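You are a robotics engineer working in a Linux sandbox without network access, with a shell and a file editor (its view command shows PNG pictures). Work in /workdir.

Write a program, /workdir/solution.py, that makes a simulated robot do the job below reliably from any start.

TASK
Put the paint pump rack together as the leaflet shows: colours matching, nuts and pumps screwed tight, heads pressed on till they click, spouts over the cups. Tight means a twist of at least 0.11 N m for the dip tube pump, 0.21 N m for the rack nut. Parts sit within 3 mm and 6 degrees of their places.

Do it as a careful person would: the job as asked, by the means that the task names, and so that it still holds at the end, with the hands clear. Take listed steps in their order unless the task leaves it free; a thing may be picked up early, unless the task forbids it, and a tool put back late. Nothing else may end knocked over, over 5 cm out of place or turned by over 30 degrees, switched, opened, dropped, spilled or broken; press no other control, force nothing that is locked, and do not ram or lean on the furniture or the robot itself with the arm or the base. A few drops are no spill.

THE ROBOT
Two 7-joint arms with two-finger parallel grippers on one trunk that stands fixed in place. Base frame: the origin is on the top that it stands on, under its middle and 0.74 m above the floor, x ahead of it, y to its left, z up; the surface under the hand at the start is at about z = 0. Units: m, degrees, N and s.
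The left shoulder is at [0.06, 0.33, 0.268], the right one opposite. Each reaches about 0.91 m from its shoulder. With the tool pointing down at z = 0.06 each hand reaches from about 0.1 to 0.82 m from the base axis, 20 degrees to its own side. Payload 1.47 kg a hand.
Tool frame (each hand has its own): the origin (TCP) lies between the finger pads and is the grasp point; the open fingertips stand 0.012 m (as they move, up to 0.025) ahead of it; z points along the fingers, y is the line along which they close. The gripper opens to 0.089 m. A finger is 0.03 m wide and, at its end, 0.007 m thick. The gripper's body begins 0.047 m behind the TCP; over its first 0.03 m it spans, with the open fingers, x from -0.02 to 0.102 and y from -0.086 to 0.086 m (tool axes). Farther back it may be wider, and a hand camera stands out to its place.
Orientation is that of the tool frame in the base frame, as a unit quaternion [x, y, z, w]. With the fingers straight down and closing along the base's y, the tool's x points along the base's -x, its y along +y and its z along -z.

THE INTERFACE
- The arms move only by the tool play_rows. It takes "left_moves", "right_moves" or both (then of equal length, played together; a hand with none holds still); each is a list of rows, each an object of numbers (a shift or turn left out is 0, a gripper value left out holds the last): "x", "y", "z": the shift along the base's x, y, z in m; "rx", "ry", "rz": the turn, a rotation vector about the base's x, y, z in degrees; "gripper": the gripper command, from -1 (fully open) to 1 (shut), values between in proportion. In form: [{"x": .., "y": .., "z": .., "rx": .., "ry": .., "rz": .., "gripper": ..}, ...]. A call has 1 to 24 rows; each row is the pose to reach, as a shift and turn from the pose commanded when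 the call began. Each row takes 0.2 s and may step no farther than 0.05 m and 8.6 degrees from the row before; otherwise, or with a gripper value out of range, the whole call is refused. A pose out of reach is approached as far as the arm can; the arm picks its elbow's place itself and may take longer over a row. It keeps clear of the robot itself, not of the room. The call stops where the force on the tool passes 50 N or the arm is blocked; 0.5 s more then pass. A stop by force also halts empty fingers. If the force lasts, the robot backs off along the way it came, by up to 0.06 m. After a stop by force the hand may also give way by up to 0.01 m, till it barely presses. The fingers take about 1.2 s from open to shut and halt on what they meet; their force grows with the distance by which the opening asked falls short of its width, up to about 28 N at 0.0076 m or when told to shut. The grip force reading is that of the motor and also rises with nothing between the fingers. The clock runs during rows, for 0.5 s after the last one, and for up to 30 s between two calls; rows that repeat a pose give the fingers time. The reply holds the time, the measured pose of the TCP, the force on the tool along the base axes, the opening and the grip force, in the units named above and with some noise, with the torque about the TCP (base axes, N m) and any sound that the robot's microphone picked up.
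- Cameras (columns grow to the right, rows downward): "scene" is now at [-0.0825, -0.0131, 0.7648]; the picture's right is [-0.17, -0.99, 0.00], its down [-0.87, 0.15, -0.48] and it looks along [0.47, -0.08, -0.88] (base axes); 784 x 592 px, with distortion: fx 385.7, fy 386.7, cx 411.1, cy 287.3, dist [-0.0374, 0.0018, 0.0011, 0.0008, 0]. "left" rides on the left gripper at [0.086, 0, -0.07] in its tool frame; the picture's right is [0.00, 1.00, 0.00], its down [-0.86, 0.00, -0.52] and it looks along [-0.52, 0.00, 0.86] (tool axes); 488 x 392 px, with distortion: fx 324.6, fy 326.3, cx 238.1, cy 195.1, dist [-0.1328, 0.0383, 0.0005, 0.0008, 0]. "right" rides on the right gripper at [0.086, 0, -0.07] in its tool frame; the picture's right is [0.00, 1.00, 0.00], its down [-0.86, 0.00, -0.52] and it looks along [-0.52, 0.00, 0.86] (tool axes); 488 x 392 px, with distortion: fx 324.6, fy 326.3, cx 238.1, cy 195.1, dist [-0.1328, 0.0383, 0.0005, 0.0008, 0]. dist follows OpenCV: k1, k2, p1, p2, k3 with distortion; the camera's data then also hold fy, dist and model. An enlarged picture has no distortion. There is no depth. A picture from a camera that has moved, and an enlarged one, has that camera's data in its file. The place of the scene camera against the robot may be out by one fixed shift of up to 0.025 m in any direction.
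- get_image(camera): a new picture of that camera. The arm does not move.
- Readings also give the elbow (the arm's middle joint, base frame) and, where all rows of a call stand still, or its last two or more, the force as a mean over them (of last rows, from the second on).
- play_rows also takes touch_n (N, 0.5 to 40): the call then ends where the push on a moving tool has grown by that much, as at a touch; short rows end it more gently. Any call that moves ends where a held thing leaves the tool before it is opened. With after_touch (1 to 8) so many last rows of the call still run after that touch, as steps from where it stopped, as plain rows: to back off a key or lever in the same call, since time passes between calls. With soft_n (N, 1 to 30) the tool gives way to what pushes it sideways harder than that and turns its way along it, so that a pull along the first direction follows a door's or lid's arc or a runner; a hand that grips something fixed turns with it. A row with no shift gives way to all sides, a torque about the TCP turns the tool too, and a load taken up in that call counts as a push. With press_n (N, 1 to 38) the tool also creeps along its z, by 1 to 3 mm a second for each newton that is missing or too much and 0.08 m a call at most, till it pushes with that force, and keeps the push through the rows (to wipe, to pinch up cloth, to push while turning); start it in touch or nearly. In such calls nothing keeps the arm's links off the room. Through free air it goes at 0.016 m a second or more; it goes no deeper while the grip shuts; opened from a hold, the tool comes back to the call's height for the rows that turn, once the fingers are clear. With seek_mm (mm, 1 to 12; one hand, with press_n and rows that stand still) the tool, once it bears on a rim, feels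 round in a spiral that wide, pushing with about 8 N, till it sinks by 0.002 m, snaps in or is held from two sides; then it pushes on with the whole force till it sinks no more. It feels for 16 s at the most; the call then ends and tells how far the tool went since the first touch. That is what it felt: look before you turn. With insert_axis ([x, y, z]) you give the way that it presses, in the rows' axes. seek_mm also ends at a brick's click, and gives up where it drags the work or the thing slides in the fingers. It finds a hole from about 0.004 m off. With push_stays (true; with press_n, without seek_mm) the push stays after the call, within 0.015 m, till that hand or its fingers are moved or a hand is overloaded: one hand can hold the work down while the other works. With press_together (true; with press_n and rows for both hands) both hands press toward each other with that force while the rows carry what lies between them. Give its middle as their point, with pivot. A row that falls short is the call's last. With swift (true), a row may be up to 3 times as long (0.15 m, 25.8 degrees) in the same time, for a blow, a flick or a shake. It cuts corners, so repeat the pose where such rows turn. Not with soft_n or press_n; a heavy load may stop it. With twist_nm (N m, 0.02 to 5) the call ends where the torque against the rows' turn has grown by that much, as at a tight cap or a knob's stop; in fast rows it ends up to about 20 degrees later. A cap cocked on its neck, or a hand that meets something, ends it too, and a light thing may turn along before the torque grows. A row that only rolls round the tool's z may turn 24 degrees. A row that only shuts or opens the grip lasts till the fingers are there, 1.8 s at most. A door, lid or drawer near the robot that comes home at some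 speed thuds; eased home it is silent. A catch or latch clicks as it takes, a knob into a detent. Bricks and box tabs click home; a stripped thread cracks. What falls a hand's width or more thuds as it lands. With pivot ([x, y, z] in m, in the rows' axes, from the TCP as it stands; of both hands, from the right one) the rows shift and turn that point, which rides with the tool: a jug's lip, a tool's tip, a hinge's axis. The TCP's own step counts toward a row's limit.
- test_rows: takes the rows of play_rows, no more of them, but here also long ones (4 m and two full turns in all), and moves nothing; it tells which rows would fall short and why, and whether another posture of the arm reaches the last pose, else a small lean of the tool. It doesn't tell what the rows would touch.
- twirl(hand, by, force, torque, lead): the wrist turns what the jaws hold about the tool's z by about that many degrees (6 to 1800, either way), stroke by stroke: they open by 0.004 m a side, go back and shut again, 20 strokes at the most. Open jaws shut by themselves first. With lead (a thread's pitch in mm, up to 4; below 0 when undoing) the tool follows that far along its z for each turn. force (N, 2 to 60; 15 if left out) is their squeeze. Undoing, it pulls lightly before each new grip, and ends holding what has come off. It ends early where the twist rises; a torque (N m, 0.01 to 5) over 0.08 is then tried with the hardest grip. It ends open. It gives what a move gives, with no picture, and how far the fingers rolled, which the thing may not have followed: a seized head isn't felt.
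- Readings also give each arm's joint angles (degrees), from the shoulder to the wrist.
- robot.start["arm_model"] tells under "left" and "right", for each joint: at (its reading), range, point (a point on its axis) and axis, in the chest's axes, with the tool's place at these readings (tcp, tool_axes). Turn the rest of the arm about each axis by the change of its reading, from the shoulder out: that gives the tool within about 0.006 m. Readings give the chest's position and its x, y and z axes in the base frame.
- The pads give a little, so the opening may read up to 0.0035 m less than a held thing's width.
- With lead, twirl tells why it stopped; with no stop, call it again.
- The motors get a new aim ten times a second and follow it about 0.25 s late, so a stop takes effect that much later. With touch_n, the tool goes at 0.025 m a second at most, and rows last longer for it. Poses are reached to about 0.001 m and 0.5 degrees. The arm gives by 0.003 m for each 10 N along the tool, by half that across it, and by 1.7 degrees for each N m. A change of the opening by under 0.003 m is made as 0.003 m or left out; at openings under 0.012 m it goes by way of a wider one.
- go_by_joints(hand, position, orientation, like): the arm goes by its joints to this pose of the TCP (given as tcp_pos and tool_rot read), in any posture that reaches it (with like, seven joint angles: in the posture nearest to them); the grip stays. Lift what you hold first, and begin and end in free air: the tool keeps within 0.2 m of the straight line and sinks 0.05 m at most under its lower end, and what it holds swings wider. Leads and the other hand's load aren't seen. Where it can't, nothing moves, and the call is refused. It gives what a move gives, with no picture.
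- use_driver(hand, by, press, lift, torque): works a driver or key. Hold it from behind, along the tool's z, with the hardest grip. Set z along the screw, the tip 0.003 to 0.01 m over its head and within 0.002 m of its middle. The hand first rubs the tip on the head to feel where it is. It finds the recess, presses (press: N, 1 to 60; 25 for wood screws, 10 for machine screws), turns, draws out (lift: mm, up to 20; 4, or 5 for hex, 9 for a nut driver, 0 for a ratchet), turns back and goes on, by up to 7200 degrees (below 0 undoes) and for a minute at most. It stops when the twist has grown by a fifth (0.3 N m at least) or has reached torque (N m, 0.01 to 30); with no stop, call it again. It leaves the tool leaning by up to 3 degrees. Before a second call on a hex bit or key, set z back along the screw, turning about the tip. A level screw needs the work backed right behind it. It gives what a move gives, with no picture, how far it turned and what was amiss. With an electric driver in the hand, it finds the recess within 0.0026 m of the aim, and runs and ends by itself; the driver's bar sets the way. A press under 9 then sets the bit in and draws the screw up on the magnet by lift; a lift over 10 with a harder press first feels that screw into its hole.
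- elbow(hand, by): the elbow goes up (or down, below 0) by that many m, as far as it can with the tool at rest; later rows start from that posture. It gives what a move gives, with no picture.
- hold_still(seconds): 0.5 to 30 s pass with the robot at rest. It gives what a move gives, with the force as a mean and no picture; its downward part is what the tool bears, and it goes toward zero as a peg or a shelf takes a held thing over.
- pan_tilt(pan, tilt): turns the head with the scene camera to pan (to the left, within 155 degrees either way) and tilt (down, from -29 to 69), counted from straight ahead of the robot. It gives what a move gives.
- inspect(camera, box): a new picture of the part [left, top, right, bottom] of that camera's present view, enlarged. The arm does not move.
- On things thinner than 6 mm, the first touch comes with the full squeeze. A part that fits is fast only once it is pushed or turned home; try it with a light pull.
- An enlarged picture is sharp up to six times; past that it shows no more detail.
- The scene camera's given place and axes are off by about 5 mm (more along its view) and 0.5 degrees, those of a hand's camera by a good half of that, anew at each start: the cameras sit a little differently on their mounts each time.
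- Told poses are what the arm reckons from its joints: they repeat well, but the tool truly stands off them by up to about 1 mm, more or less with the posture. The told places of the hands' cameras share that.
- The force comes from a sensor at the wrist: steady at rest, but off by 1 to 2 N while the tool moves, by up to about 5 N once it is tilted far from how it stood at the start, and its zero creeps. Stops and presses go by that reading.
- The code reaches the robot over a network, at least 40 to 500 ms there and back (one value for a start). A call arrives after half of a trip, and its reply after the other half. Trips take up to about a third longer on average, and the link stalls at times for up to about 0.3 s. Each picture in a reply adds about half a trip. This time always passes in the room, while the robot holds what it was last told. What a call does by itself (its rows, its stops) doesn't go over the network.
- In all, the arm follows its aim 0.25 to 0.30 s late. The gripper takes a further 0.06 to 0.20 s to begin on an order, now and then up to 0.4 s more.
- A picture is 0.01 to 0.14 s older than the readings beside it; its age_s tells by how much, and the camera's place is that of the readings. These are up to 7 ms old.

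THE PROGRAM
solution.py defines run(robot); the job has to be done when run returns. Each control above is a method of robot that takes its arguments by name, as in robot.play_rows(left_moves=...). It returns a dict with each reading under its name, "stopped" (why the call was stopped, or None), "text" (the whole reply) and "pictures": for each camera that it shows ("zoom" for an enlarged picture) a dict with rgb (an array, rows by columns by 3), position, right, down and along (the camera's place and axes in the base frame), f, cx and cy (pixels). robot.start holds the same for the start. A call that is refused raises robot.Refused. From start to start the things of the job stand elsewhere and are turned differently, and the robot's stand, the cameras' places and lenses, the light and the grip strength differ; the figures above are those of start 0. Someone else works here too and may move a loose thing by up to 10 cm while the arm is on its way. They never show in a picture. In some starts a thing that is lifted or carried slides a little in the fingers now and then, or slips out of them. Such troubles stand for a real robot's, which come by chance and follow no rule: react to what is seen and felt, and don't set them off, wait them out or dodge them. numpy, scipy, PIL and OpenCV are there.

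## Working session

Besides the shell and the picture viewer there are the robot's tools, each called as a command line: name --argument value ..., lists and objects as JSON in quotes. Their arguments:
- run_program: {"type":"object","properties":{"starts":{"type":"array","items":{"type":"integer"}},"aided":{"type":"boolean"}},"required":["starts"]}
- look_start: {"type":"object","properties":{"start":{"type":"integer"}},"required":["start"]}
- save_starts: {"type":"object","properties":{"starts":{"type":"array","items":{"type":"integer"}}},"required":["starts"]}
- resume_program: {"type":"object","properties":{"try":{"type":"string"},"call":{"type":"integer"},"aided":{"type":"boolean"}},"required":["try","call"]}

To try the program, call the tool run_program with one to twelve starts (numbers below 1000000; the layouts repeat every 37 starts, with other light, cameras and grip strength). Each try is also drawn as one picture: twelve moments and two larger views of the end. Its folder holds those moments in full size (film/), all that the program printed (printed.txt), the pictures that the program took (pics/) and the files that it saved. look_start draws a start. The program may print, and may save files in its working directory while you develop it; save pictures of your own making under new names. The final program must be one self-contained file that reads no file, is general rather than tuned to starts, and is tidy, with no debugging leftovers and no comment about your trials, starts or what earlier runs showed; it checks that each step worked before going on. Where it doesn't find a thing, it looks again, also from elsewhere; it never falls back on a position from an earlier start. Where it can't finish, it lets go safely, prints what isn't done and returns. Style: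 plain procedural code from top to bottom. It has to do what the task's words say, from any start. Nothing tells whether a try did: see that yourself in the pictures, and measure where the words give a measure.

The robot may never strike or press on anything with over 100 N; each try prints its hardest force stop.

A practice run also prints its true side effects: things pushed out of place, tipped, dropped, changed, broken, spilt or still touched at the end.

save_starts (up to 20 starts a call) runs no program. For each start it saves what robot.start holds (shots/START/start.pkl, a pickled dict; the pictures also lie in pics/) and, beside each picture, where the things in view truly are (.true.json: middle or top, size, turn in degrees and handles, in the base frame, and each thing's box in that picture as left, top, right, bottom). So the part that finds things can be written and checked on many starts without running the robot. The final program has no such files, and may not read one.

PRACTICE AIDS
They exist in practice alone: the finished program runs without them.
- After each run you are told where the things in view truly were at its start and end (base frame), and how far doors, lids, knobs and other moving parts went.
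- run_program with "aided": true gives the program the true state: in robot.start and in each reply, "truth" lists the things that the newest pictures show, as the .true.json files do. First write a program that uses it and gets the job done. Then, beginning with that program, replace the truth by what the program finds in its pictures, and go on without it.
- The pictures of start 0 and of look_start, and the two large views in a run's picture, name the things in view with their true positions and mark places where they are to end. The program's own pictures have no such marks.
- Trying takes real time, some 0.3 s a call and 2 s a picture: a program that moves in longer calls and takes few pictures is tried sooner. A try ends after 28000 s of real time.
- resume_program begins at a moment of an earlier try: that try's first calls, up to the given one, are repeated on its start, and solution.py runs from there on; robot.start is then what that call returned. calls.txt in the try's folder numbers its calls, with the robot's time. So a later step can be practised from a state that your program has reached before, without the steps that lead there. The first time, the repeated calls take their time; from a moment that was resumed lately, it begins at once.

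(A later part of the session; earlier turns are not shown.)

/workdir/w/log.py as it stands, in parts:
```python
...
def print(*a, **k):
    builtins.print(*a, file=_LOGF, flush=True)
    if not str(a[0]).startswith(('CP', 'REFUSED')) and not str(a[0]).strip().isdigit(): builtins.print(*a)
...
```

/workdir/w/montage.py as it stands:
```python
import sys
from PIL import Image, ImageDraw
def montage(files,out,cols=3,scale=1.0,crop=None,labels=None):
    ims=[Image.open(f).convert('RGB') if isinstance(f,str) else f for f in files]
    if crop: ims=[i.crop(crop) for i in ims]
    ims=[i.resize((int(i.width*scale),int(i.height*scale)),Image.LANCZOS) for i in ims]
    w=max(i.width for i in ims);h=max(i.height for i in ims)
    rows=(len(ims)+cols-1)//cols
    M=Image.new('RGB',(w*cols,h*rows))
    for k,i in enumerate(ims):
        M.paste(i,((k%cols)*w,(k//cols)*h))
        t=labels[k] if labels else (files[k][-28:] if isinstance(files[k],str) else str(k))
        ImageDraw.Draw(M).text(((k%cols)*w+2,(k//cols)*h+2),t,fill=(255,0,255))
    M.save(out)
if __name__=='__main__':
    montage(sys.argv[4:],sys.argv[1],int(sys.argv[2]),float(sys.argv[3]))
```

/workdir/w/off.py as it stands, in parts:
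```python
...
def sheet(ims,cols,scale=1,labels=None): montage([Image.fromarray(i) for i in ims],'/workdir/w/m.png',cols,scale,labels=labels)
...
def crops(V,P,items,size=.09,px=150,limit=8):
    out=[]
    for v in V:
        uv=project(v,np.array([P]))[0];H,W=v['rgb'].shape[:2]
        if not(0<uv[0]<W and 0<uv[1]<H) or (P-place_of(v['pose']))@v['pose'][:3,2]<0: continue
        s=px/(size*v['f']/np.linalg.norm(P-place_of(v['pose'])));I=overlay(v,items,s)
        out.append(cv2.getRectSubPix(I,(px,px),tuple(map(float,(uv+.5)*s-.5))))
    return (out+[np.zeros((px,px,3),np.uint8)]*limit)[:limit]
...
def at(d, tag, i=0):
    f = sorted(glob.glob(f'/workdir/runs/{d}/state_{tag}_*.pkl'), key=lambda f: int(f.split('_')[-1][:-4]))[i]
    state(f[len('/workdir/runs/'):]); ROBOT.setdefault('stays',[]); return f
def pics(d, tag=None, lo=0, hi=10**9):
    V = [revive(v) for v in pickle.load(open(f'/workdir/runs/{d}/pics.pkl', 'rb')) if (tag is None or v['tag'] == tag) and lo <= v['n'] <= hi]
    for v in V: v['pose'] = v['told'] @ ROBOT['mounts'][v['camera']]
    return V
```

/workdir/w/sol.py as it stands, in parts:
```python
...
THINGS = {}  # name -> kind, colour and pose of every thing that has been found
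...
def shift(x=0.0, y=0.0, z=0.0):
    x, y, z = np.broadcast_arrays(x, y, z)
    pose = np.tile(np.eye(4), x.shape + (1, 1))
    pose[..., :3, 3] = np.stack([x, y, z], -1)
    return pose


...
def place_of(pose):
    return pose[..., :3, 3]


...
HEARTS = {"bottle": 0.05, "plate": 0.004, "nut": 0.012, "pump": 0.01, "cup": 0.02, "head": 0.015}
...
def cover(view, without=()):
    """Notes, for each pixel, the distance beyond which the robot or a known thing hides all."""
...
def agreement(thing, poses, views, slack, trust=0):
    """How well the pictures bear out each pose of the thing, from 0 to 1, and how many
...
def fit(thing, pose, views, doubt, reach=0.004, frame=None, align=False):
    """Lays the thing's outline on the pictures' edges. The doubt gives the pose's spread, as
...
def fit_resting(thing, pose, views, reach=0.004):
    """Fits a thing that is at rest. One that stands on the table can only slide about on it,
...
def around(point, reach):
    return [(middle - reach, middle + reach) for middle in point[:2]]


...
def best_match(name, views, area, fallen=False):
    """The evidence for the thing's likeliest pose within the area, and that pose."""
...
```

View /workdir/w/m.png

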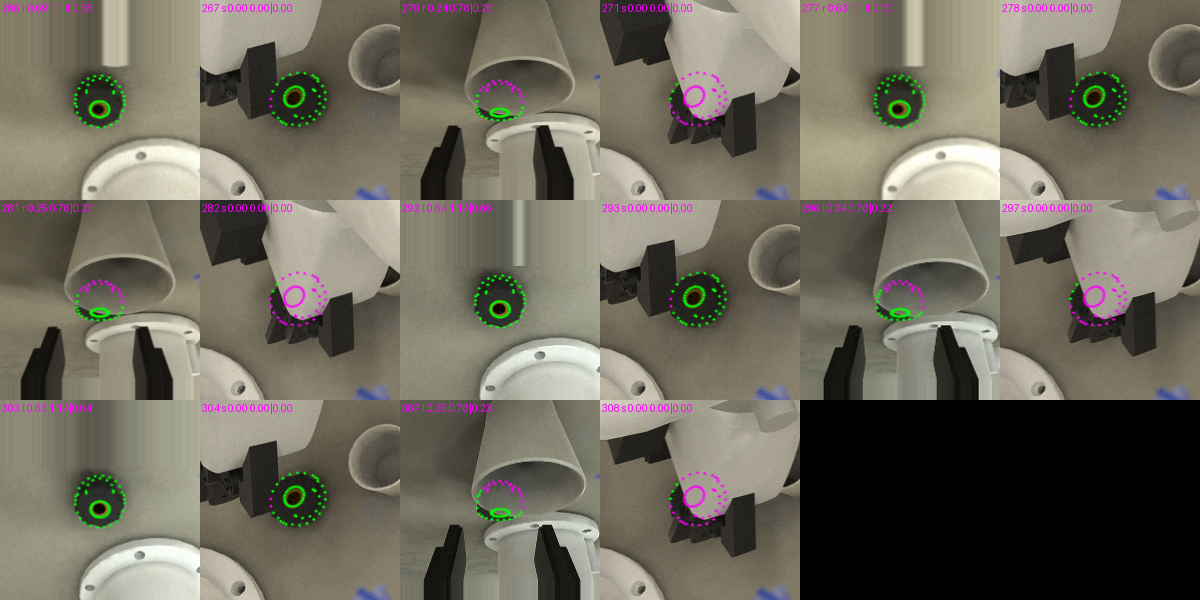

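```bash
cd /workdir/w; cat ../src/60_see.py
```

```text
# ---------------------------------------------------------------- seeing

# What gives a thing away from above: a circle's height, radius and colour, and where it lies.
SIGNS = {"rack": (POCKET_TOP, 0.03, "yellow", [0]), "bottle": (BOTTLE_HEIGHT, 0.012, None, [0]),
         "plate": (0.008, 0.015, None, [*POCKET_Y.values()]), "nut": (0.019, 0.0148, "dark", [0]),
         "cup": (0.04, 0.0193, None, [0]), "head": (0.025, 0.0147, "own", [0]),
         "pump": (0.021, 0.016, "own", [0]), "stand": (STAND_TOP, 0.009, "wood", STAND_HOLES)}
# A part's heart is the height, on its axis, of the point that shows its colour from most sides.
HEARTS = {"bottle": 0.05, "plate": 0.004, "nut": 0.012, "pump": 0.01, "cup": 0.02, "head": 0.015}
SYMMETRY = {"bottle": 90, "plate": 180, "stand": 180, "nut": 0, "cup": 0}
LYING_HEADS = shift(z=0.013) @ turn(Y, 9.6) @ turn(X, both(85.4))


def looks(thing):
    """A thing's outline and colours; the outline of the rack includes the parts on it."""
    rows, patches = looks_of(thing["kind"], thing["colour"])
    parts = [part for part in THINGS.values() if "seat" in part and thing["kind"] == "rack"]
    for part in parts:
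        more = looks_of(part["kind"], part["colour"])[0].copy()
        more[:, :15] = rotated(part["seat"], more[:, :15].reshape(-1, 3)).reshape(-1, 15)
        more[:, :3] += place_of(part["seat"])
        others = [solid for other in parts if other is not part
                  for solid in placed(other["seat"], SOLIDS[other["kind"]])]
        bare = solids_gap(np.c_[more[:, :3], np.zeros(len(more))][:, None], others) > -0.002
        rows = np.r_[rows, more[bare]]
    return rows, [] if len(parts) > 3 else patches


def sample(image, pixels):
    flat = pixels.reshape(-1, 2).astype(np.float32)
    table = np.resize(flat, (len(flat) // 1000 + 1, 1000, 2))
    values = cv2.remap(image, table, None, cv2.INTER_LINEAR, borderMode=cv2.BORDER_REPLICATE)
    return values.reshape(-1, *image.shape[2:])[:len(flat)].reshape(
        pixels.shape[:-1] + image.shape[2:])


def ramp(values, low, high):
    return np.clip((values - low) / (high - low), 0, 1)


def colour_share(rgb, tint):
    """How well colours, given as parts of the table's brightness, agree with a tint."""
    r, g, b = np.moveaxis(rgb + 0.05, -1, 0)
    if tint == "red":
        return ramp(r / np.maximum(g, b), 1.35, 1.8)
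    if tint == "blue":
        return ramp(b / np.maximum(r, g), 1.15, 1.5)
    if tint == "yellow":
        return ramp(g / b, 1.5, 2.0) * ramp(r / g, 1.45, 1.3)
    if tint == "wood":
        return ramp(r / b, 1.15, 1.3) * ramp(r / g, 1.5, 1.35)
    return ramp((r + g + b) / 3, *((1.0, 1.25) if tint == "light" else (0.85, 0.6)))


def edge_field(image, blur):
    """Where edges run: their normals with the angle doubled, so that both signs count alike."""
    image = np.log(cv2.GaussianBlur(image, (0, 0), 0.7) + 0.25)
    dx, dy = (cv2.Sobel(image, -1, i, 1 - i, scale=1 / 8) for i in (1, 0))
    xx, yy, xy = (cv2.transform(a * b, np.ones((1, 3))) for a, b in ((dx, dx), (dy, dy), (dx, dy)))
    field = np.dstack([xx - yy, 2 * xy]) / (xx + yy + 0.001)[..., None]
    return cv2.GaussianBlur(field, (0, 0), blur) * np.float32(np.hypot(1, blur / 1.8))


def cover(view, without=()):
    """Notes, for each pixel, the distance beyond which the robot or a known thing hides all."""
    balls = [view["robot"]] + [balls_at(pose_in(view, name), thing_balls(thing["kind"]))
                               for name, thing in THINGS.items() if name not in without]
    balls = np.concatenate(balls)
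    local = (balls[:, :3] - place_of(view["pose"])) @ view["pose"][:3, :3]
    depths = length(local)
    ahead = np.flatnonzero((local[:, 2] > 0.45 * depths) & (depths > balls[:, 3] + 0.03))
    balls, depths, along = balls[ahead], depths[ahead], local[ahead, 2]
    pixels = np.round(project(view, balls[:, :3]) / 2).astype(int)
    sizes = (np.maximum(balls[:, 3], 0.0045) * view["f"] / along / 2).astype(int)
    hides = np.full(np.array(view["image"].shape[:2]) // 2 + 1, np.inf, np.float32)
    depths = depths + balls[:, 3] + 0.006
    for i in np.argsort(-depths):
        cv2.circle(hides, pixels[i].tolist(), int(sizes[i]), float(depths[i]), -1)
    view["hides"] = hides


def in_sight(view, points, pixels):
    limit = np.array(view["image"].shape[1::-1]) - 3
    inside = ((pixels > 2) & (pixels < limit)).all(-1)
    column, row = np.moveaxis((np.clip(pixels, 0, limit) / 2 + 0.5).astype(int), -1, 0)
    ray = points - place_of(view["pose"])
    far = length(ray)
    return inside & (far < view["hides"][row, column]) & (ray @ view["pose"][:3, 2] > 0.5 * far)


def agreement(thing, poses, views, slack, trust=0):
    """How well the pictures bear out each pose of the thing, from 0 to 1, and how many
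    pictures' worth of it they show. Edges may be off by the slack; colours that do not show
    count as right as far as they are trusted."""
    rows, patches = looks(thing)
    stride = 3 if slack > 0.001 else 1
    whole = min(len(rows), 200) / stride
    rows = rows[::stride]
    edges, colours = np.zeros((2, 2, len(poses)))
    for view in views:
        eye = place_of(view["pose"])
        ray = place_of(poses) - eye
        corner = np.degrees(np.arctan(np.hypot(*view["image"].shape[:2]) / 2 / view["f"]))
        margin = np.degrees(length(rows[:, :3]).max() / length(ray))
        near = np.flatnonzero(angle_between(ray, view["pose"][:3, 2]) < corner + margin)
        if not len(near):
            continue
        local = np.einsum("nij,ni->nj", poses[near, :3, :3], -ray[near])
        points, normals, shows = outline(rows, local)
        points, normals = carried(poses[near], points), rotated(poses[near], normals)
        pixels = project(view, points)
        shows &= in_sight(view, points, pixels)
        if not shows.any():
            continue
        u, v = unit(project(view, points[shows] + 0.001 * np.cross(
            normals[shows], unit(points[shows] - eye))) - pixels[shows]).T
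        blur = np.hypot(0.5, slack * view["f"] / np.median(length(ray[near])))
        field = sample(edge_field(view["image"], blur), pixels[shows])
        values = np.zeros(shows.shape)
        values[shows] = np.clip(field[:, 0] * (v * v - u * u) - field[:, 1] * 2 * u * v, -1, 1)
        edges[:, near] += values.sum(1), shows.sum(1)
        for tint, points, normal in patches:
            shows = dot(unit(local[:, None] - points), normal) > 0.2 * normal.any() - 1e-6
            points = carried(poses[near], points)
            pixels = project(view, points)
            shows &= in_sight(view, points - 0.012 * unit(points - eye), pixels)
            values = colour_share(sample(view["image"], pixels), tint)
            colours[:, near] += (values * shows).sum(1), shows.sum(1)
    scores = edges[0] / (edges[1] + 0.1 * whole)
    if patches:
        scores *= 0.2 + 0.8 * ramp((colours[0] + 0.5 * trust) / (colours[1] + 0.5), 0, 0.8)
    return scores, edges[1] / (0.6 * whole)


def evidence(thing, poses, views, slack):
    """The pictures' agreement with each pose, counting for less where they show little of it."""
    scores, seen = np.concatenate([agreement(thing, part, views, slack)
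                                   for part in np.array_split(poses, len(poses) // 4000 + 1)], 1)
    return scores * seen / (seen + 0.3)


def spots_of(thing, views, area, count):
    """The likeliest places of a thing's sign within the area, from the pictures laid flat."""
    height, radius, tint, _ = SIGNS[thing["kind"]]
    tint = thing["colour"] if tint == "own" else tint
    cell = 0.0015
    xs, ys = (np.arange(low, high, 4 * cell) for low, high in area)
    points = np.stack(combinations(xs, ys, height), -1).reshape(len(xs), len(ys), 3)
    size = (4 * len(ys), 4 * len(xs))
    sums = np.zeros((*size[::-1], 4), np.float32)
    for view in views:
        pixels = project(view, points)
        shows = cv2.resize(np.float32(in_sight(view, points, pixels)), size)
        if shows.any():
            dense = cell * view["f"] / (place_of(view["pose"])[2] - height)
            image = cv2.GaussianBlur(view["image"], (0, 0), 0.3 * max(dense, 1))
            flat = cv2.remap(image, cv2.resize(np.float32(pixels), size), None, cv2.INTER_LINEAR)
            share = colour_share(flat, tint) if tint else 0 * shows
            sums += np.dstack([edge_field(flat, 0.7), share, shows > 0]) * shows[..., None]
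    means = sums[..., :3] / (sums[..., 3:] + 0.3)
    down, across = np.mgrid[-28:29, -28:29] * cell
    out, doubled = np.hypot(down, across), 2 * np.arctan2(down, across)
    band = np.exp(-((out - radius) / cell) ** 2)
    disc, surround = out < max(radius, 0.014), np.abs(out - 0.034) < 0.006
    kernels = (band * np.cos(doubled) / band.sum(), band * np.sin(doubled) / band.sum(),
               disc / disc.sum() - (tint == "dark") * surround / surround.sum())
    scores = sum(cv2.filter2D(means[..., i], -1, kernels[i]) for i in range(3))
    peaks = np.argwhere((scores == cv2.dilate(scores, np.ones((11, 11)))) & (scores > 0.08))
    peaks = peaks[np.argsort(-scores[tuple(peaks.T)])[:count]]
    return np.c_[(peaks - 1.5) * cell + (xs[0], ys[0]), np.zeros(len(peaks))]


def usual_poses(kind):
    """The poses that a thing may have on the table about the place of its sign."""
    if kind == "pump":
        x, y, yaw, tilt = combinations(*[(-0.004, 0, 0.004)] * 2, range(0, 360, 6), (82, 90))
        return shift(x, y, SIGNS[kind][0]) @ turn(Z, yaw) @ turn(Y, tilt) @ shift(z=-HEARTS[kind])
    step = {"rack": 3, "plate": 1.5, "stand": 3}.get(kind, 6)
    yaw, y = combinations(np.arange(0, SYMMETRY.get(kind, 360) + 0.1, step), SIGNS[kind][3])
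    return turn(Z, yaw) @ shift(y=y)


def find_edges(view, points, normals, tints, reach):
    """How far along its normal each point's edge lies, how strong it is, and a pixel's size."""
    pixel = np.median(length(points - place_of(view["pose"]))) / view["f"]
    count = int(2 * reach / pixel) + 5
    steps = np.arange(-count, count + 1) * pixel / 2
    profiles = sample(view["image"],
                      project(view, points[:, None] + steps[:, None] * normals[:, None]))
    change = (profiles[:, :-3] - profiles[:, 3:]) / (profiles.mean(1, keepdims=True) + 0.25)
    strength = np.where(tints.any(1)[:, None], dot(change, tints[:, None]),
                        length(change))
    steps = (steps[:-3] + steps[3:]) / 2
    nearness = np.exp(-0.5 * (steps / max(reach, pixel)) ** 2)
    best = (strength * nearness)[:, 1:-1].argmax(1) + 1
    before, peak, after = (strength[np.arange(len(points)), best + i] for i in (-1, 0, 1))
    between = np.clip((before - after) / np.minimum(2 * (before + after) - 4 * peak, -1e-6), -1, 1)
    return steps[best] + between * pixel / 2, peak, pixel


def fit(thing, pose, views, doubt, reach=0.004, frame=None, align=False):
    """Lays the thing's outline on the pictures' edges. The doubt gives the pose's spread, as
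    three shifts and three turns in the frame, by default the thing's place with base axes.
    Returns the pose and the spread that is left in its place. May also correct the cameras."""
    rows, _ = looks(thing)
    frame = shift(*place_of(pose)) if frame is None else frame
    cameras = list(ROBOT["mounts"]) if align else []
    spreads = np.concatenate(
        [doubt[:3], np.radians(doubt[3:])]
        + [[0.02 if camera == "scene" else 0.004] * 3 + [0.006] * 3 for camera in cameras]
        + [[0.002 if view["camera"] == "scene" else 0.0006] * 3 for view in views]) + 1e-7
    total = np.zeros(len(spreads))
    shared = 6 + 6 * len(cameras)
    for reach in np.geomspace(reach, 0.0006, 7):
        matrix, pull = np.diag(spreads ** -2.0), -total / spreads ** 2
        for i, view in enumerate(views):
            own = slice(shared + 3 * i, shared + 3 * i + 3)
            lens = dict(view, pose=moved(view["pose"], total[own]))
            eye = place_of(lens["pose"])
            points, normals, shows = outline(rows, (eye - place_of(pose)) @ pose[:3, :3])
            points, normals = carried(pose, points), rotated(pose, normals)
            shows &= in_sight(lens, points, project(lens, points))
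            if shows.sum() < 6:
                continue
            points, normals = points[shows], normals[shows]
            offsets, strength, pixel = find_edges(lens, points, normals, rows[shows, 15:18], reach)
            slopes = np.zeros((len(points), len(spreads)))
            slopes[:, :3] = normals @ frame[:3, :3]
            slopes[:, 3:6] = np.cross(points - place_of(frame), normals) @ frame[:3, :3]
            slopes[:, own] = -normals
            if align:
                j = 6 + 6 * cameras.index(view["camera"])
                slopes[:, j:j + 3] = -normals @ lens["pose"][:3, :3]
                slopes[:, j + 3:j + 6] = -np.cross(points - eye, normals) @ lens["pose"][:3, :3]
            noise = np.hypot(0.4 * pixel, 0.0003)
            weights = ramp(strength, 0.03, 0.12) / noise ** 2
            weights /= (1 + (offsets / max(reach / 2, 1.5 * noise)) ** 2) ** 2
            matrix += slopes.T @ (slopes * weights[:, None])
            pull += slopes.T @ (weights * offsets)
        step = np.linalg.solve(matrix, pull)
        total += step
        pose = frame @ twisted(np.eye(4), step[:3], step[3:6]) @ np.linalg.inv(frame) @ pose
        for camera, (by, spin) in zip(cameras, step[6:shared].reshape(-1, 2, 3)):
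            remount(camera, ROBOT["mounts"][camera] @ twisted(np.eye(4), by, spin), views)
    return pose, np.sqrt(np.linalg.eigvalsh(np.linalg.inv(matrix)[:3, :3])[-1])


def remount(camera, correction, views):
    ROBOT["mounts"][camera] = correction
    for view in views:
        if view["camera"] == camera:
            view["pose"] = view["told"] @ correction


def stands(pose):
    """Whether a thing is upright on the table."""
    return abs(pose[2, 3]) < 0.0005 and pose[2, 2] > 0.9999


def fit_resting(thing, pose, views, reach=0.004):
    """Fits a thing that is at rest. One that stands on the table can only slide about on it,
    and so can a head that lies on its side there."""
    flat = (0.01, 0.01, 0, 0, 0, 8)
    if stands(pose):
        return fit(thing, pose, views, flat, reach)[0]
    heart = shift(*place_of(pose @ shift(z=HEARTS[thing["kind"]])))
    pose, _ = fit(thing, pose, views, (0.01, 0.01, 0.004, 8, 8, 8), reach, heart)
    for lying in shift(*place_of(pose)[:2]) @ turn(Z, heading(pose[:3, 0])) @ LYING_HEADS:
        if thing["kind"] == "head" and alike(lying, pose, 0.005, 12):
            return fit(thing, lying, views, flat, reach)[0]
    return pose


def plain_candidates(thing, views, area):
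    """Poses at which the thing may rest on the table within the area, in its usual stance."""
    kind = thing["kind"]
    if kind == "leaflet":
        x, y, yaw = combinations(np.arange(0.06, 0.3, 0.01), np.arange(-0.2, 0.2, 0.01),
                                 range(-12, 13, 3))
        groups = [moved(shift(x, y) @ turn(Z, yaw), place_of(THINGS["rack"]["pose"]))]
        slack = 0.005
    elif kind == "rack" and any("seat" in part for part in THINGS.values()):
        x, y = combinations(*[np.arange(-0.12, 0.121, 0.008)] * 2)
        groups = [moved(thing["pose"] @ turn(Z, yaw), np.c_[x, y, 0 * x])
                  for yaw in range(-28, 29, 4)]
        slack = 0.004
    else:
        count = 6 if kind in ("pump", "head", "rack") else 16
        groups = [moved(usual_poses(kind), spot) for spot in spots_of(thing, views, area, count)]
        slack = 0.002
    if not groups:
        return []
    scores = agreement(thing, np.concatenate(groups), views, slack)[0].reshape(len(groups), -1)
    return [fit_resting(thing, groups[i][scores[i].argmax()], views, 2.5 * slack)
            for i in np.argsort(-scores.max(1))[:5]]
```

```bash
cd /workdir/w; cat ../src/20_shapes.py
```

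```text
# ---------------------------------------------------------------- shapes
# A solid is a pose, half sizes and the radius by which its edges along z are rounded.

def block(x, y, z, rounding=0.0):
    low, high = np.sort([x, y, z]).T
    return shift(*(low + high) / 2), (high - low) / 2, rounding


def rod(radius, z, x=0.0, y=0.0):
    return block((x - radius, x + radius), (y - radius, y + radius), z, radius)


def placed(pose, solids):
    return [(pose @ at, half, rounding) for at, half, rounding in solids]


def both(half):
    return -half, half


# The rack's origin lies on the table under its middle pocket, with the cup rings toward -x.
POCKET_Y = {"red": 0.085, "yellow": 0.0, "blue": -0.085}
POST_Y = (0.15, -0.15)
RING_X = -0.058
BASE_TOP, POCKET_TOP, RING_TOP = 0.017, 0.0378, 0.0253
POST_TOP, PLATE_TOP, STUD_TOP = 0.114, 0.122, 0.131
BOTTLE_HEIGHT = 0.122
NECK_TOP = BASE_TOP + BOTTLE_HEIGHT
TUBE_LENGTH, COLLAR_TOP, STEM_TOP = 0.091, 0.0215, 0.0485
STAND_TOP, STAND_HOLES = 0.107, (-0.065, 0, 0.065)
LEAFLET_LEAN = 30.0

# For each kind: its height on the finished rack, the height at which it comes to rest before
# it is screwed or pressed home, the height at which it may first touch, and its play sideways.
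FITS = {"bottle": (BASE_TOP, BASE_TOP, POCKET_TOP, 0.0018),
        "plate": (POST_TOP, POST_TOP, NECK_TOP, 0.0012),
        "nut": (PLATE_TOP, STUD_TOP, STUD_TOP, 0.0013),
        "pump": (0.124, 0.1315, NECK_TOP + TUBE_LENGTH, 0.0009),
        "cup": (BASE_TOP, BASE_TOP, RING_TOP, 0.0015),
        "head": (0.160, 0.171, 0.1725, 0.0014)}

# Things stand on their origin. A pump's origin is the middle of its collar's lower rim,
# a head's spout points along x, and the leaflet's origin is the middle of its lower edge.
SOLIDS = {
    "rack": [block((-0.090, 0.042), both(0.17), (0, BASE_TOP))]
    + [block(both(0.031), (y - 0.031, y + 0.031), (0, POCKET_TOP)) for y in POCKET_Y.values()]
    + [rod(0.021, (0, RING_TOP), RING_X, y) for y in POCKET_Y.values()]
    + [rod(0.008, (0, POST_TOP), 0, y) for y in POST_Y]
    + [rod(0.004, (POST_TOP, STUD_TOP), 0, y) for y in POST_Y],
    "bottle": [block(both(0.026), both(0.026), (0, 0.094), 0.005),
               rod(0.0135, (0.094, BOTTLE_HEIGHT))],
    "plate": [solid for side in (1, -1) for solid in (
        block((0.015 * side, 0.0235 * side), both(0.168), (0, 0.008)),
        block(both(0.015), (0.015 * side, 0.07 * side), (0, 0.008)),
        block(both(0.015), (0.1 * side, 0.143 * side), (0, 0.008)))],
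    "nut": [rod(0.009, (0, 0.006)), rod(0.0155, (0.006, 0.020))],
    "pump": [rod(0.019, (0, COLLAR_TOP)), rod(0.008, (-0.028, 0.028)),
             rod(0.0045, (0.028, STEM_TOP)), rod(0.003, (-TUBE_LENGTH, -0.028))],
    "cup": [rod(0.0175, (0, 0.02)), rod(0.020, (0.02, 0.04))],
    "head": [rod(0.013, (0, 0.02)), rod(0.015, (0.02, 0.027)), rod(0.005, (0.008, 0.02), 0.056)]
    + placed(shift(z=0.019) @ turn(Y, 90), [rod(0.004, (0.012, 0.057))]),
    "stand": [block(both(0.041), both(0.11), (0, 0.012)),
              block(both(0.025), both(0.11), (0.098, STAND_TOP)),
              block(both(0.025), both(0.11), (0.045, 0.052)),
              block(both(0.025), (0.1, 0.11), (0, STAND_TOP)),
              block(both(0.025), (-0.11, -0.1), (0, STAND_TOP))],
    "leaflet": placed(turn(Y, LEAFLET_LEAN), [block((-0.004, 0.06), both(0.212), (0, 0.303))]),
}
MAST = [rod(0.048, (0, 0.09)), block((-0.11, 0.075), both(0.036), (0.085, 0.125))] + placed(
    shift(z=0.11) @ turn(Y, -15.5), [rod(0.024, (0, 0.62))]) + [
    block((-0.2, -0.03), both(0.08), (0.68, 0.85))]
TABLE = [block(both(2.0), both(2.0), (-0.5, 0))]


def balls_in(solid, radius):
    """Balls (x, y, z, radius) that line a solid from within."""
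    at, half, rounding = solid
    radius = min(radius, half.min())
    inner = half - radius
    counts = np.ceil(2 * inner / max(1.3 * radius, 0.0075) - 1e-6).astype(int) + 1
    points = np.stack(combinations(*map(np.linspace, -inner, inner, counts)), -1)
    points = points[(np.abs(points) >= inner - 1e-9).any(1)]
    if rounding > radius:
        core = np.clip(points[:, :2], rounding - half[:2], half[:2] - rounding)
        out = points[:, :2] - core
        points[:, :2] = core + unit(out) * np.minimum(length(out), rounding - radius)[:, None]
    return np.c_[carried(at, points), np.full(len(points), radius)]


def ball_row(start, end, radius, count):
    points = np.moveaxis(np.linspace(start, end, count), 0, -2)
    return np.concatenate([points, np.full(points.shape[:-1] + (1,), radius)], -1)


def balls_at(pose, balls):
    points = carried(pose, balls[:, :3])
    return np.concatenate([points, np.broadcast_to(balls[:, 3:], points.shape[:-1] + (1,))], -1)


@functools.cache
def thing_balls(kind):
    return np.concatenate([balls_in(solid, 0.012) for solid in SOLIDS[kind]])


def fingertip(opening):
    """How far the fingertips stand ahead of the TCP; they swing on links."""
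    return np.sqrt(0.055 ** 2 - (opening / 2 - 0.0089) ** 2) - 0.030


@functools.lru_cache(16)
def hand_balls(opening):
    """The gripper and its camera, in the tool frame."""
    y, tip = opening / 2, fingertip(opening)
    knuckle = (0, y + 0.044, tip - 0.067)
    finger = np.concatenate([
        balls_in(block(both(0.015), (y, y + 0.007), (tip - 0.037, tip)), 0.0005),
        balls_in(block(both(0.009), (y + 0.007, y + 0.014), (tip - 0.040, tip - 0.009)), 0.003),
        balls_in(block(both(0.016), (y + 0.001, y + 0.018), (tip - 0.050, tip - 0.034)), 0.008),
        ball_row((0, y + 0.014, tip - 0.042), knuckle, 0.008, 5),
        ball_row(knuckle, (0, 0.045, -0.078), 0.008, 4)])
    return np.concatenate([
        finger, finger * (1, -1, 1, 1),
        balls_in(block((-0.024, 0.031), both(0.053), (-0.085, -0.046)), 0.014),
        balls_in(block(both(0.038), both(0.05), (-0.165, -0.075)), 0.028),
        balls_in(block((-0.058, -0.028), both(0.017), (-0.122, -0.078)), 0.011),
        balls_in(block((0.072, 0.108), both(0.017), (-0.098, -0.061)), 0.012),
        ball_row((0.04, 0, -0.117), (0.072, 0, -0.094), 0.008, 4),
        [(0, 0.042, -0.16, 0.012)]])
```

```bash
cd /workdir/w; grep -A200 "CP yellow_head 739" ../runs/054_start566/log.txt | grep -v "None cpu" | cut -c1-170 | head -42; cat > t1.py <<'E'
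from off import *
import off
d='054_start566'
at(d,'yellow_head',1)
V=pics(d,None,765,830)
print(len(V),[(v['n'],v['camera'][0]) for v in V])
t=THINGS['yellow head']
P=np.array([0.203,0.049,0.013])
ims=[];labels=[]
for v in V[:24]:
    c=crops([v],P,[],0.14,200,1)[0]
    ims.append(c);labels.append('%d %s'%(v['n'],v['camera'][0]))
sheet(ims,6,1,labels)
E
timeout 300 python3 t1.py
```

```text
CP yellow_head 739 t 1633.4 real 2097
  1633  plan yellow head relay z 0.033 tilt 90 ('right', 6.6, 0.014, 0.026, 'lean', 165, 'way', [0.0, 0.0, 0.03]) cpu 1.3
  1660   recheck yellow head True ([0.2, -1.8, 0.6], [-0.9, -1.9, 0.1])
  1681   set_down yellow head
  1687   hold 0.78 ([-0.0, 0.7, -1.2], [0.2, 0.4, 0.0]) w 0.0261
  1700    match yellow head 2 0.72 ([0.203, 0.049, 0.013], 85)
  1700   recheck yellow head True ([2.0, 2.0, -10.4], [4.5, -0.2, 9.6])
  1700  plan yellow head relay z 0.002 tilt 25 ('left', 7.2, 0.014, 0.008, 'lean', 80, 'way', [0.0, 0.0, 0.03]) cpu 0.7
  1727   recheck yellow head True ([2.4, 5.3, -0.6], [2.3, -1.0, -1.3])
  1734   recheck yellow head True ([-2.4, -5.2, 1.8], [-2.2, 1.2, 1.3])
  1738  plan yellow head relay z 0.002 tilt 25 ('left', 7.2, 0.014, 0.008, 'lean', 80, 'way', [0.0, 0.0, 0.03]) cpu 0.7
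  1747   recheck yellow head True ([2.5, 5.5, -1.5], [2.4, -1.2, -1.0])
  1747  plan yellow head relay z 0.015 tilt 90 ('right', 3.2, 0.014, 0.026, 'lean', 75, 'way', [0.0, 0.0, 0.03]) cpu 0.9
  1775   recheck yellow head True ([-3.2, -5.4, 1.0], [-2.5, 0.8, 1.0])
  1775  plan yellow head relay z 0.002 tilt 25 ('right', 7.4, 0.014, 0.008, 'lean', 80, 'way', [0.0, 0.0, 0.03]) cpu 0.6
  1786   recheck yellow head True ([2.3, 5.9, -1.6], [2.2, -0.6, -1.1])
  1786  plan yellow head relay z 0.015 tilt 90 ('right', 3.2, 0.014, 0.027, 'lean', 90, 'way', [0.0, 0.0, 0.03]) cpu 1.3
  1808   recheck yellow head True ([-2.4, -4.9, 1.6], [-4.0, 0.8, 0.3])
  1813  plan yellow head relay z 0.002 tilt 25 ('right', 7.2, 0.014, 0.008, 'lean', 80, 'way', [0.0, 0.0, 0.03]) cpu 0.6
  1822   recheck yellow head True ([2.2, 6.1, -2.2], [1.6, -1.1, -1.8])
  1822  plan yellow head relay z 0.015 tilt 90 ('left', 4.0, 0.014, 0.027, 'lean', 90, 'way', [0.0, 0.0, 0.03]) cpu 1.8
  1850   recheck yellow head True ([-1.5, -6.3, 1.8], [-1.6, 1.0, 1.8])
  1850  plan yellow head relay z 0.002 tilt 25 ('right', 9.8, 0.014, 0.008, 'lean', 81, 'way', [0.0, 0.0, 0.03]) cpu 0.7
  1870   recheck yellow head True ([-2.0, 0.3, -0.6], [-0.0, -0.2, 0.0])
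  1891   set_down yellow head
  1894   hold 0.59 ([0.7, -0.5, -0.8], [-0.5, -1.0, 1.3]) w 0.0082
  1906   recheck yellow head True ([1.0, 0.7, -1.2], [15.5, 0.9, 10.6])
  1906  plan yellow head  ('left', 2.1, 0.014, 0.029, 'lean', 0, 'way', [0.0, 0.0, 0.03]) cpu 0.1
  1923   recheck yellow head True ([0.2, -1.4, -2.3], [9.7, -2.8, 6.0])
  1930    match yellow head 2 0.70 ([0.162, -0.092, 0.0], 0)
  1930   recheck yellow head True ([49.0, 18.9, 2.6], [-1.0, -1.5, 2.7])
  1940  plan yellow head  ('left', 1.0, 0.014, 0.029, 'lean', 0, 'way', [0.0, 0.0, 0.03]) cpu 0.1
  1966   hold 0.71 ([0.2, -0.2, 0.2], [0.1, 0.3, -1.0]) w 0.0285
  1973   hold 0.71 ([-0.5, -0.3, -0.1], [0.1, 0.2, 0.6]) w 0.0285
  1991   push False [0.3, 0.2, 6.5] F [-0.2, -0.3, 20.0]
  1993   ! play_rows heard: snap
  1993   push True [0.2, 0.3, 10.6] F [1.2, -1.5, 18.7]
  1996   stem_enters True [1.0, -0.8, -10.2] F [-0.2, -1.2, 3.3] w 0.0285  snap
  1999   seat yellow head ([0.2, -0.3, 0.1], [-0.5, 0.0, 0.4]) score 0.78 seen 2.22
CP blue_head 924 t 1998.8 real 2465
  1999  plan blue head  ('right', 4.7, 0.014, 0.029, 'lean', 0, 'way', [0.0, 0.0, 0.03]) cpu 1.5
  2014   recheck blue head True ([4.2, -1.0, 0.0], [0.0, -0.0, -0.4])
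20 [(769, 'r'), (770, 's'), (778, 'l'), (779, 's'), (782, 'l'), (783, 's'), (789, 'l'), (790, 's'), (798, 'r'), (799, 's'), (802, 'r'), (803, 's'), (806, 'r'), (807, 's'), (810, 'r'), (811, 's'), (817, 'r'), (818, 's'), (825, 'l'), (826, 's')]
```

View /workdir/w/m.png

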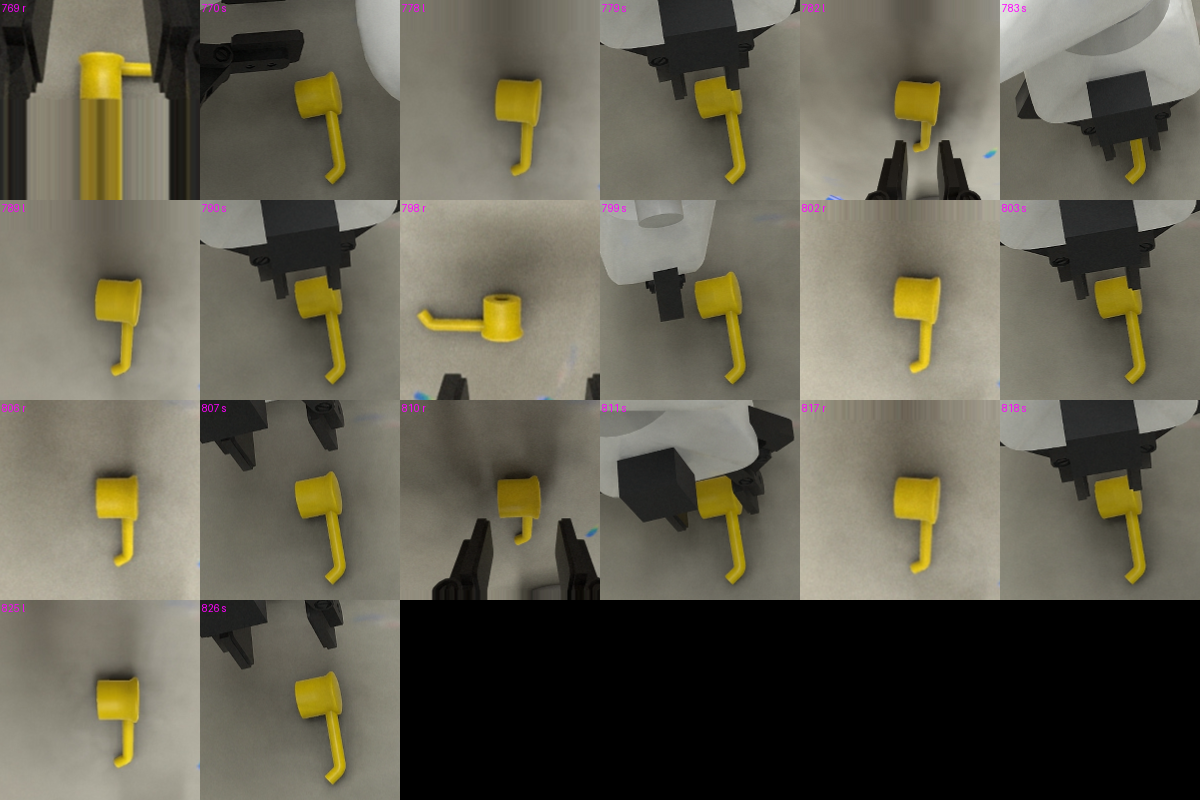

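```bash
cd /workdir/w; cat > t1.py <<'E'
from off import *
import off
d='054_start566'
at(d,'yellow_head',1)
V=pics(d,None,765,850)
t=THINGS['yellow head']
for v in V: cover(v,('yellow head',))
s,p=best_match('yellow head',V[4:12],around(np.array([0.203,0.049,0.013]),0.05),True)
print(s,place_of(p))
t['pose']=p
for i in range(2,len(V)-1,2):
    vs=V[i:i+2]
    for v in vs: cover(v,('yellow head',))
    heart = shift(*place_of(p @ shift(z=HEARTS['head'])))
    q,sp=fit(t,p,vs,(0.01,0.01,0.004,8,8,8),0.003,heart)
    r=fit_resting(t,p,vs,0.003)
    l=fit(t,p,vs,(0.01,0.01,0,0,0,8),0.003)[0]
    print(vs[0]['n'],vs[0]['camera'],place_of(q).round(4),'%.4f'%sp,place_of(r).round(4),place_of(l).round(4),agreement(t,np.array([q,r,l]),vs,0.0006)[0].round(2))
E
timeout 300 python3 t1.py
```

```text
Traceback (most recent call last):
  File "/workdir/w/t1.py", line 8, in <module>
    s,p=best_match('yellow head',V[4:12],around(np.array([0.203,0.049,0.013]),0.05),True)
        ~~~~~~~~~~^^^^^^^^^^^^^^^^^^^^^^^^^^^^^^^^^^^^^^^^^^^^^^^^^^^^^^^^^^^^^^^^^^^^^^^
  File "<string>", line 1313, in best_match
  File "<string>", line 1287, in fallen_candidates
  File "<string>", line 1266, in merits
KeyError: 'backdrop'
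```

```bash
cd /workdir/w; sed -i "s/^V=pics(d,None,765,850)/load_backdrop(d); V=pics(d,None,765,850)/" t1.py; timeout 400 python3 t1.py
```

```text
0.8207078098472914 [0.2037 0.0492 0.013 ]
778 left [0.2016 0.0494 0.0073] 0.0013 [0.2016 0.0494 0.0073] [0.2031 0.0492 0.013 ] [0.76 0.76 0.84]
782 left [0.2019 0.0487 0.0107] 0.0009 [0.2032 0.0484 0.013 ] [0.2033 0.0484 0.013 ] [0.76 0.71 0.7 ]
789 left [0.2015 0.0494 0.0067] 0.0013 [0.2015 0.0494 0.0067] [0.203  0.0491 0.013 ] [0.76 0.76 0.84]
798 right [0.2045 0.048  0.0092] 0.0013 [0.204  0.0492 0.013 ] [0.204  0.0492 0.013 ] [0.82 0.84 0.84]
802 right [0.2029 0.0502 0.0071] 0.0013 [0.2029 0.0502 0.0071] [0.2043 0.0499 0.013 ] [0.76 0.76 0.81]
806 right [0.2027 0.0494 0.009 ] 0.0015 [0.2038 0.0496 0.013 ] [0.2043 0.0496 0.013 ] [0.81 0.8  0.79]
810 right [0.2035 0.0486 0.0127] 0.0009 [0.2038 0.0486 0.013 ] [0.2038 0.0486 0.013 ] [0.75 0.76 0.76]
817 right [0.2024 0.0503 0.0058] 0.0013 [0.2024 0.0503 0.0058] [0.2039 0.05   0.013 ] [0.75 0.75 0.82]
825 left [0.2037 0.0491 0.0128] 0.0013 [0.2037 0.0492 0.013 ] [0.2037 0.0492 0.013 ] [0.82 0.82 0.82]
833 right [0.2061 0.0491 0.0082] 0.0017 [0.2053 0.0496 0.013 ] [0.2045 0.0494 0.013 ] [0.78 0.74 0.72]
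837 right [0.2067 0.0499 0.0111] 0.0011 [0.2058 0.0494 0.013 ] [0.2058 0.0494 0.013 ] [0.78 0.76 0.76]
```

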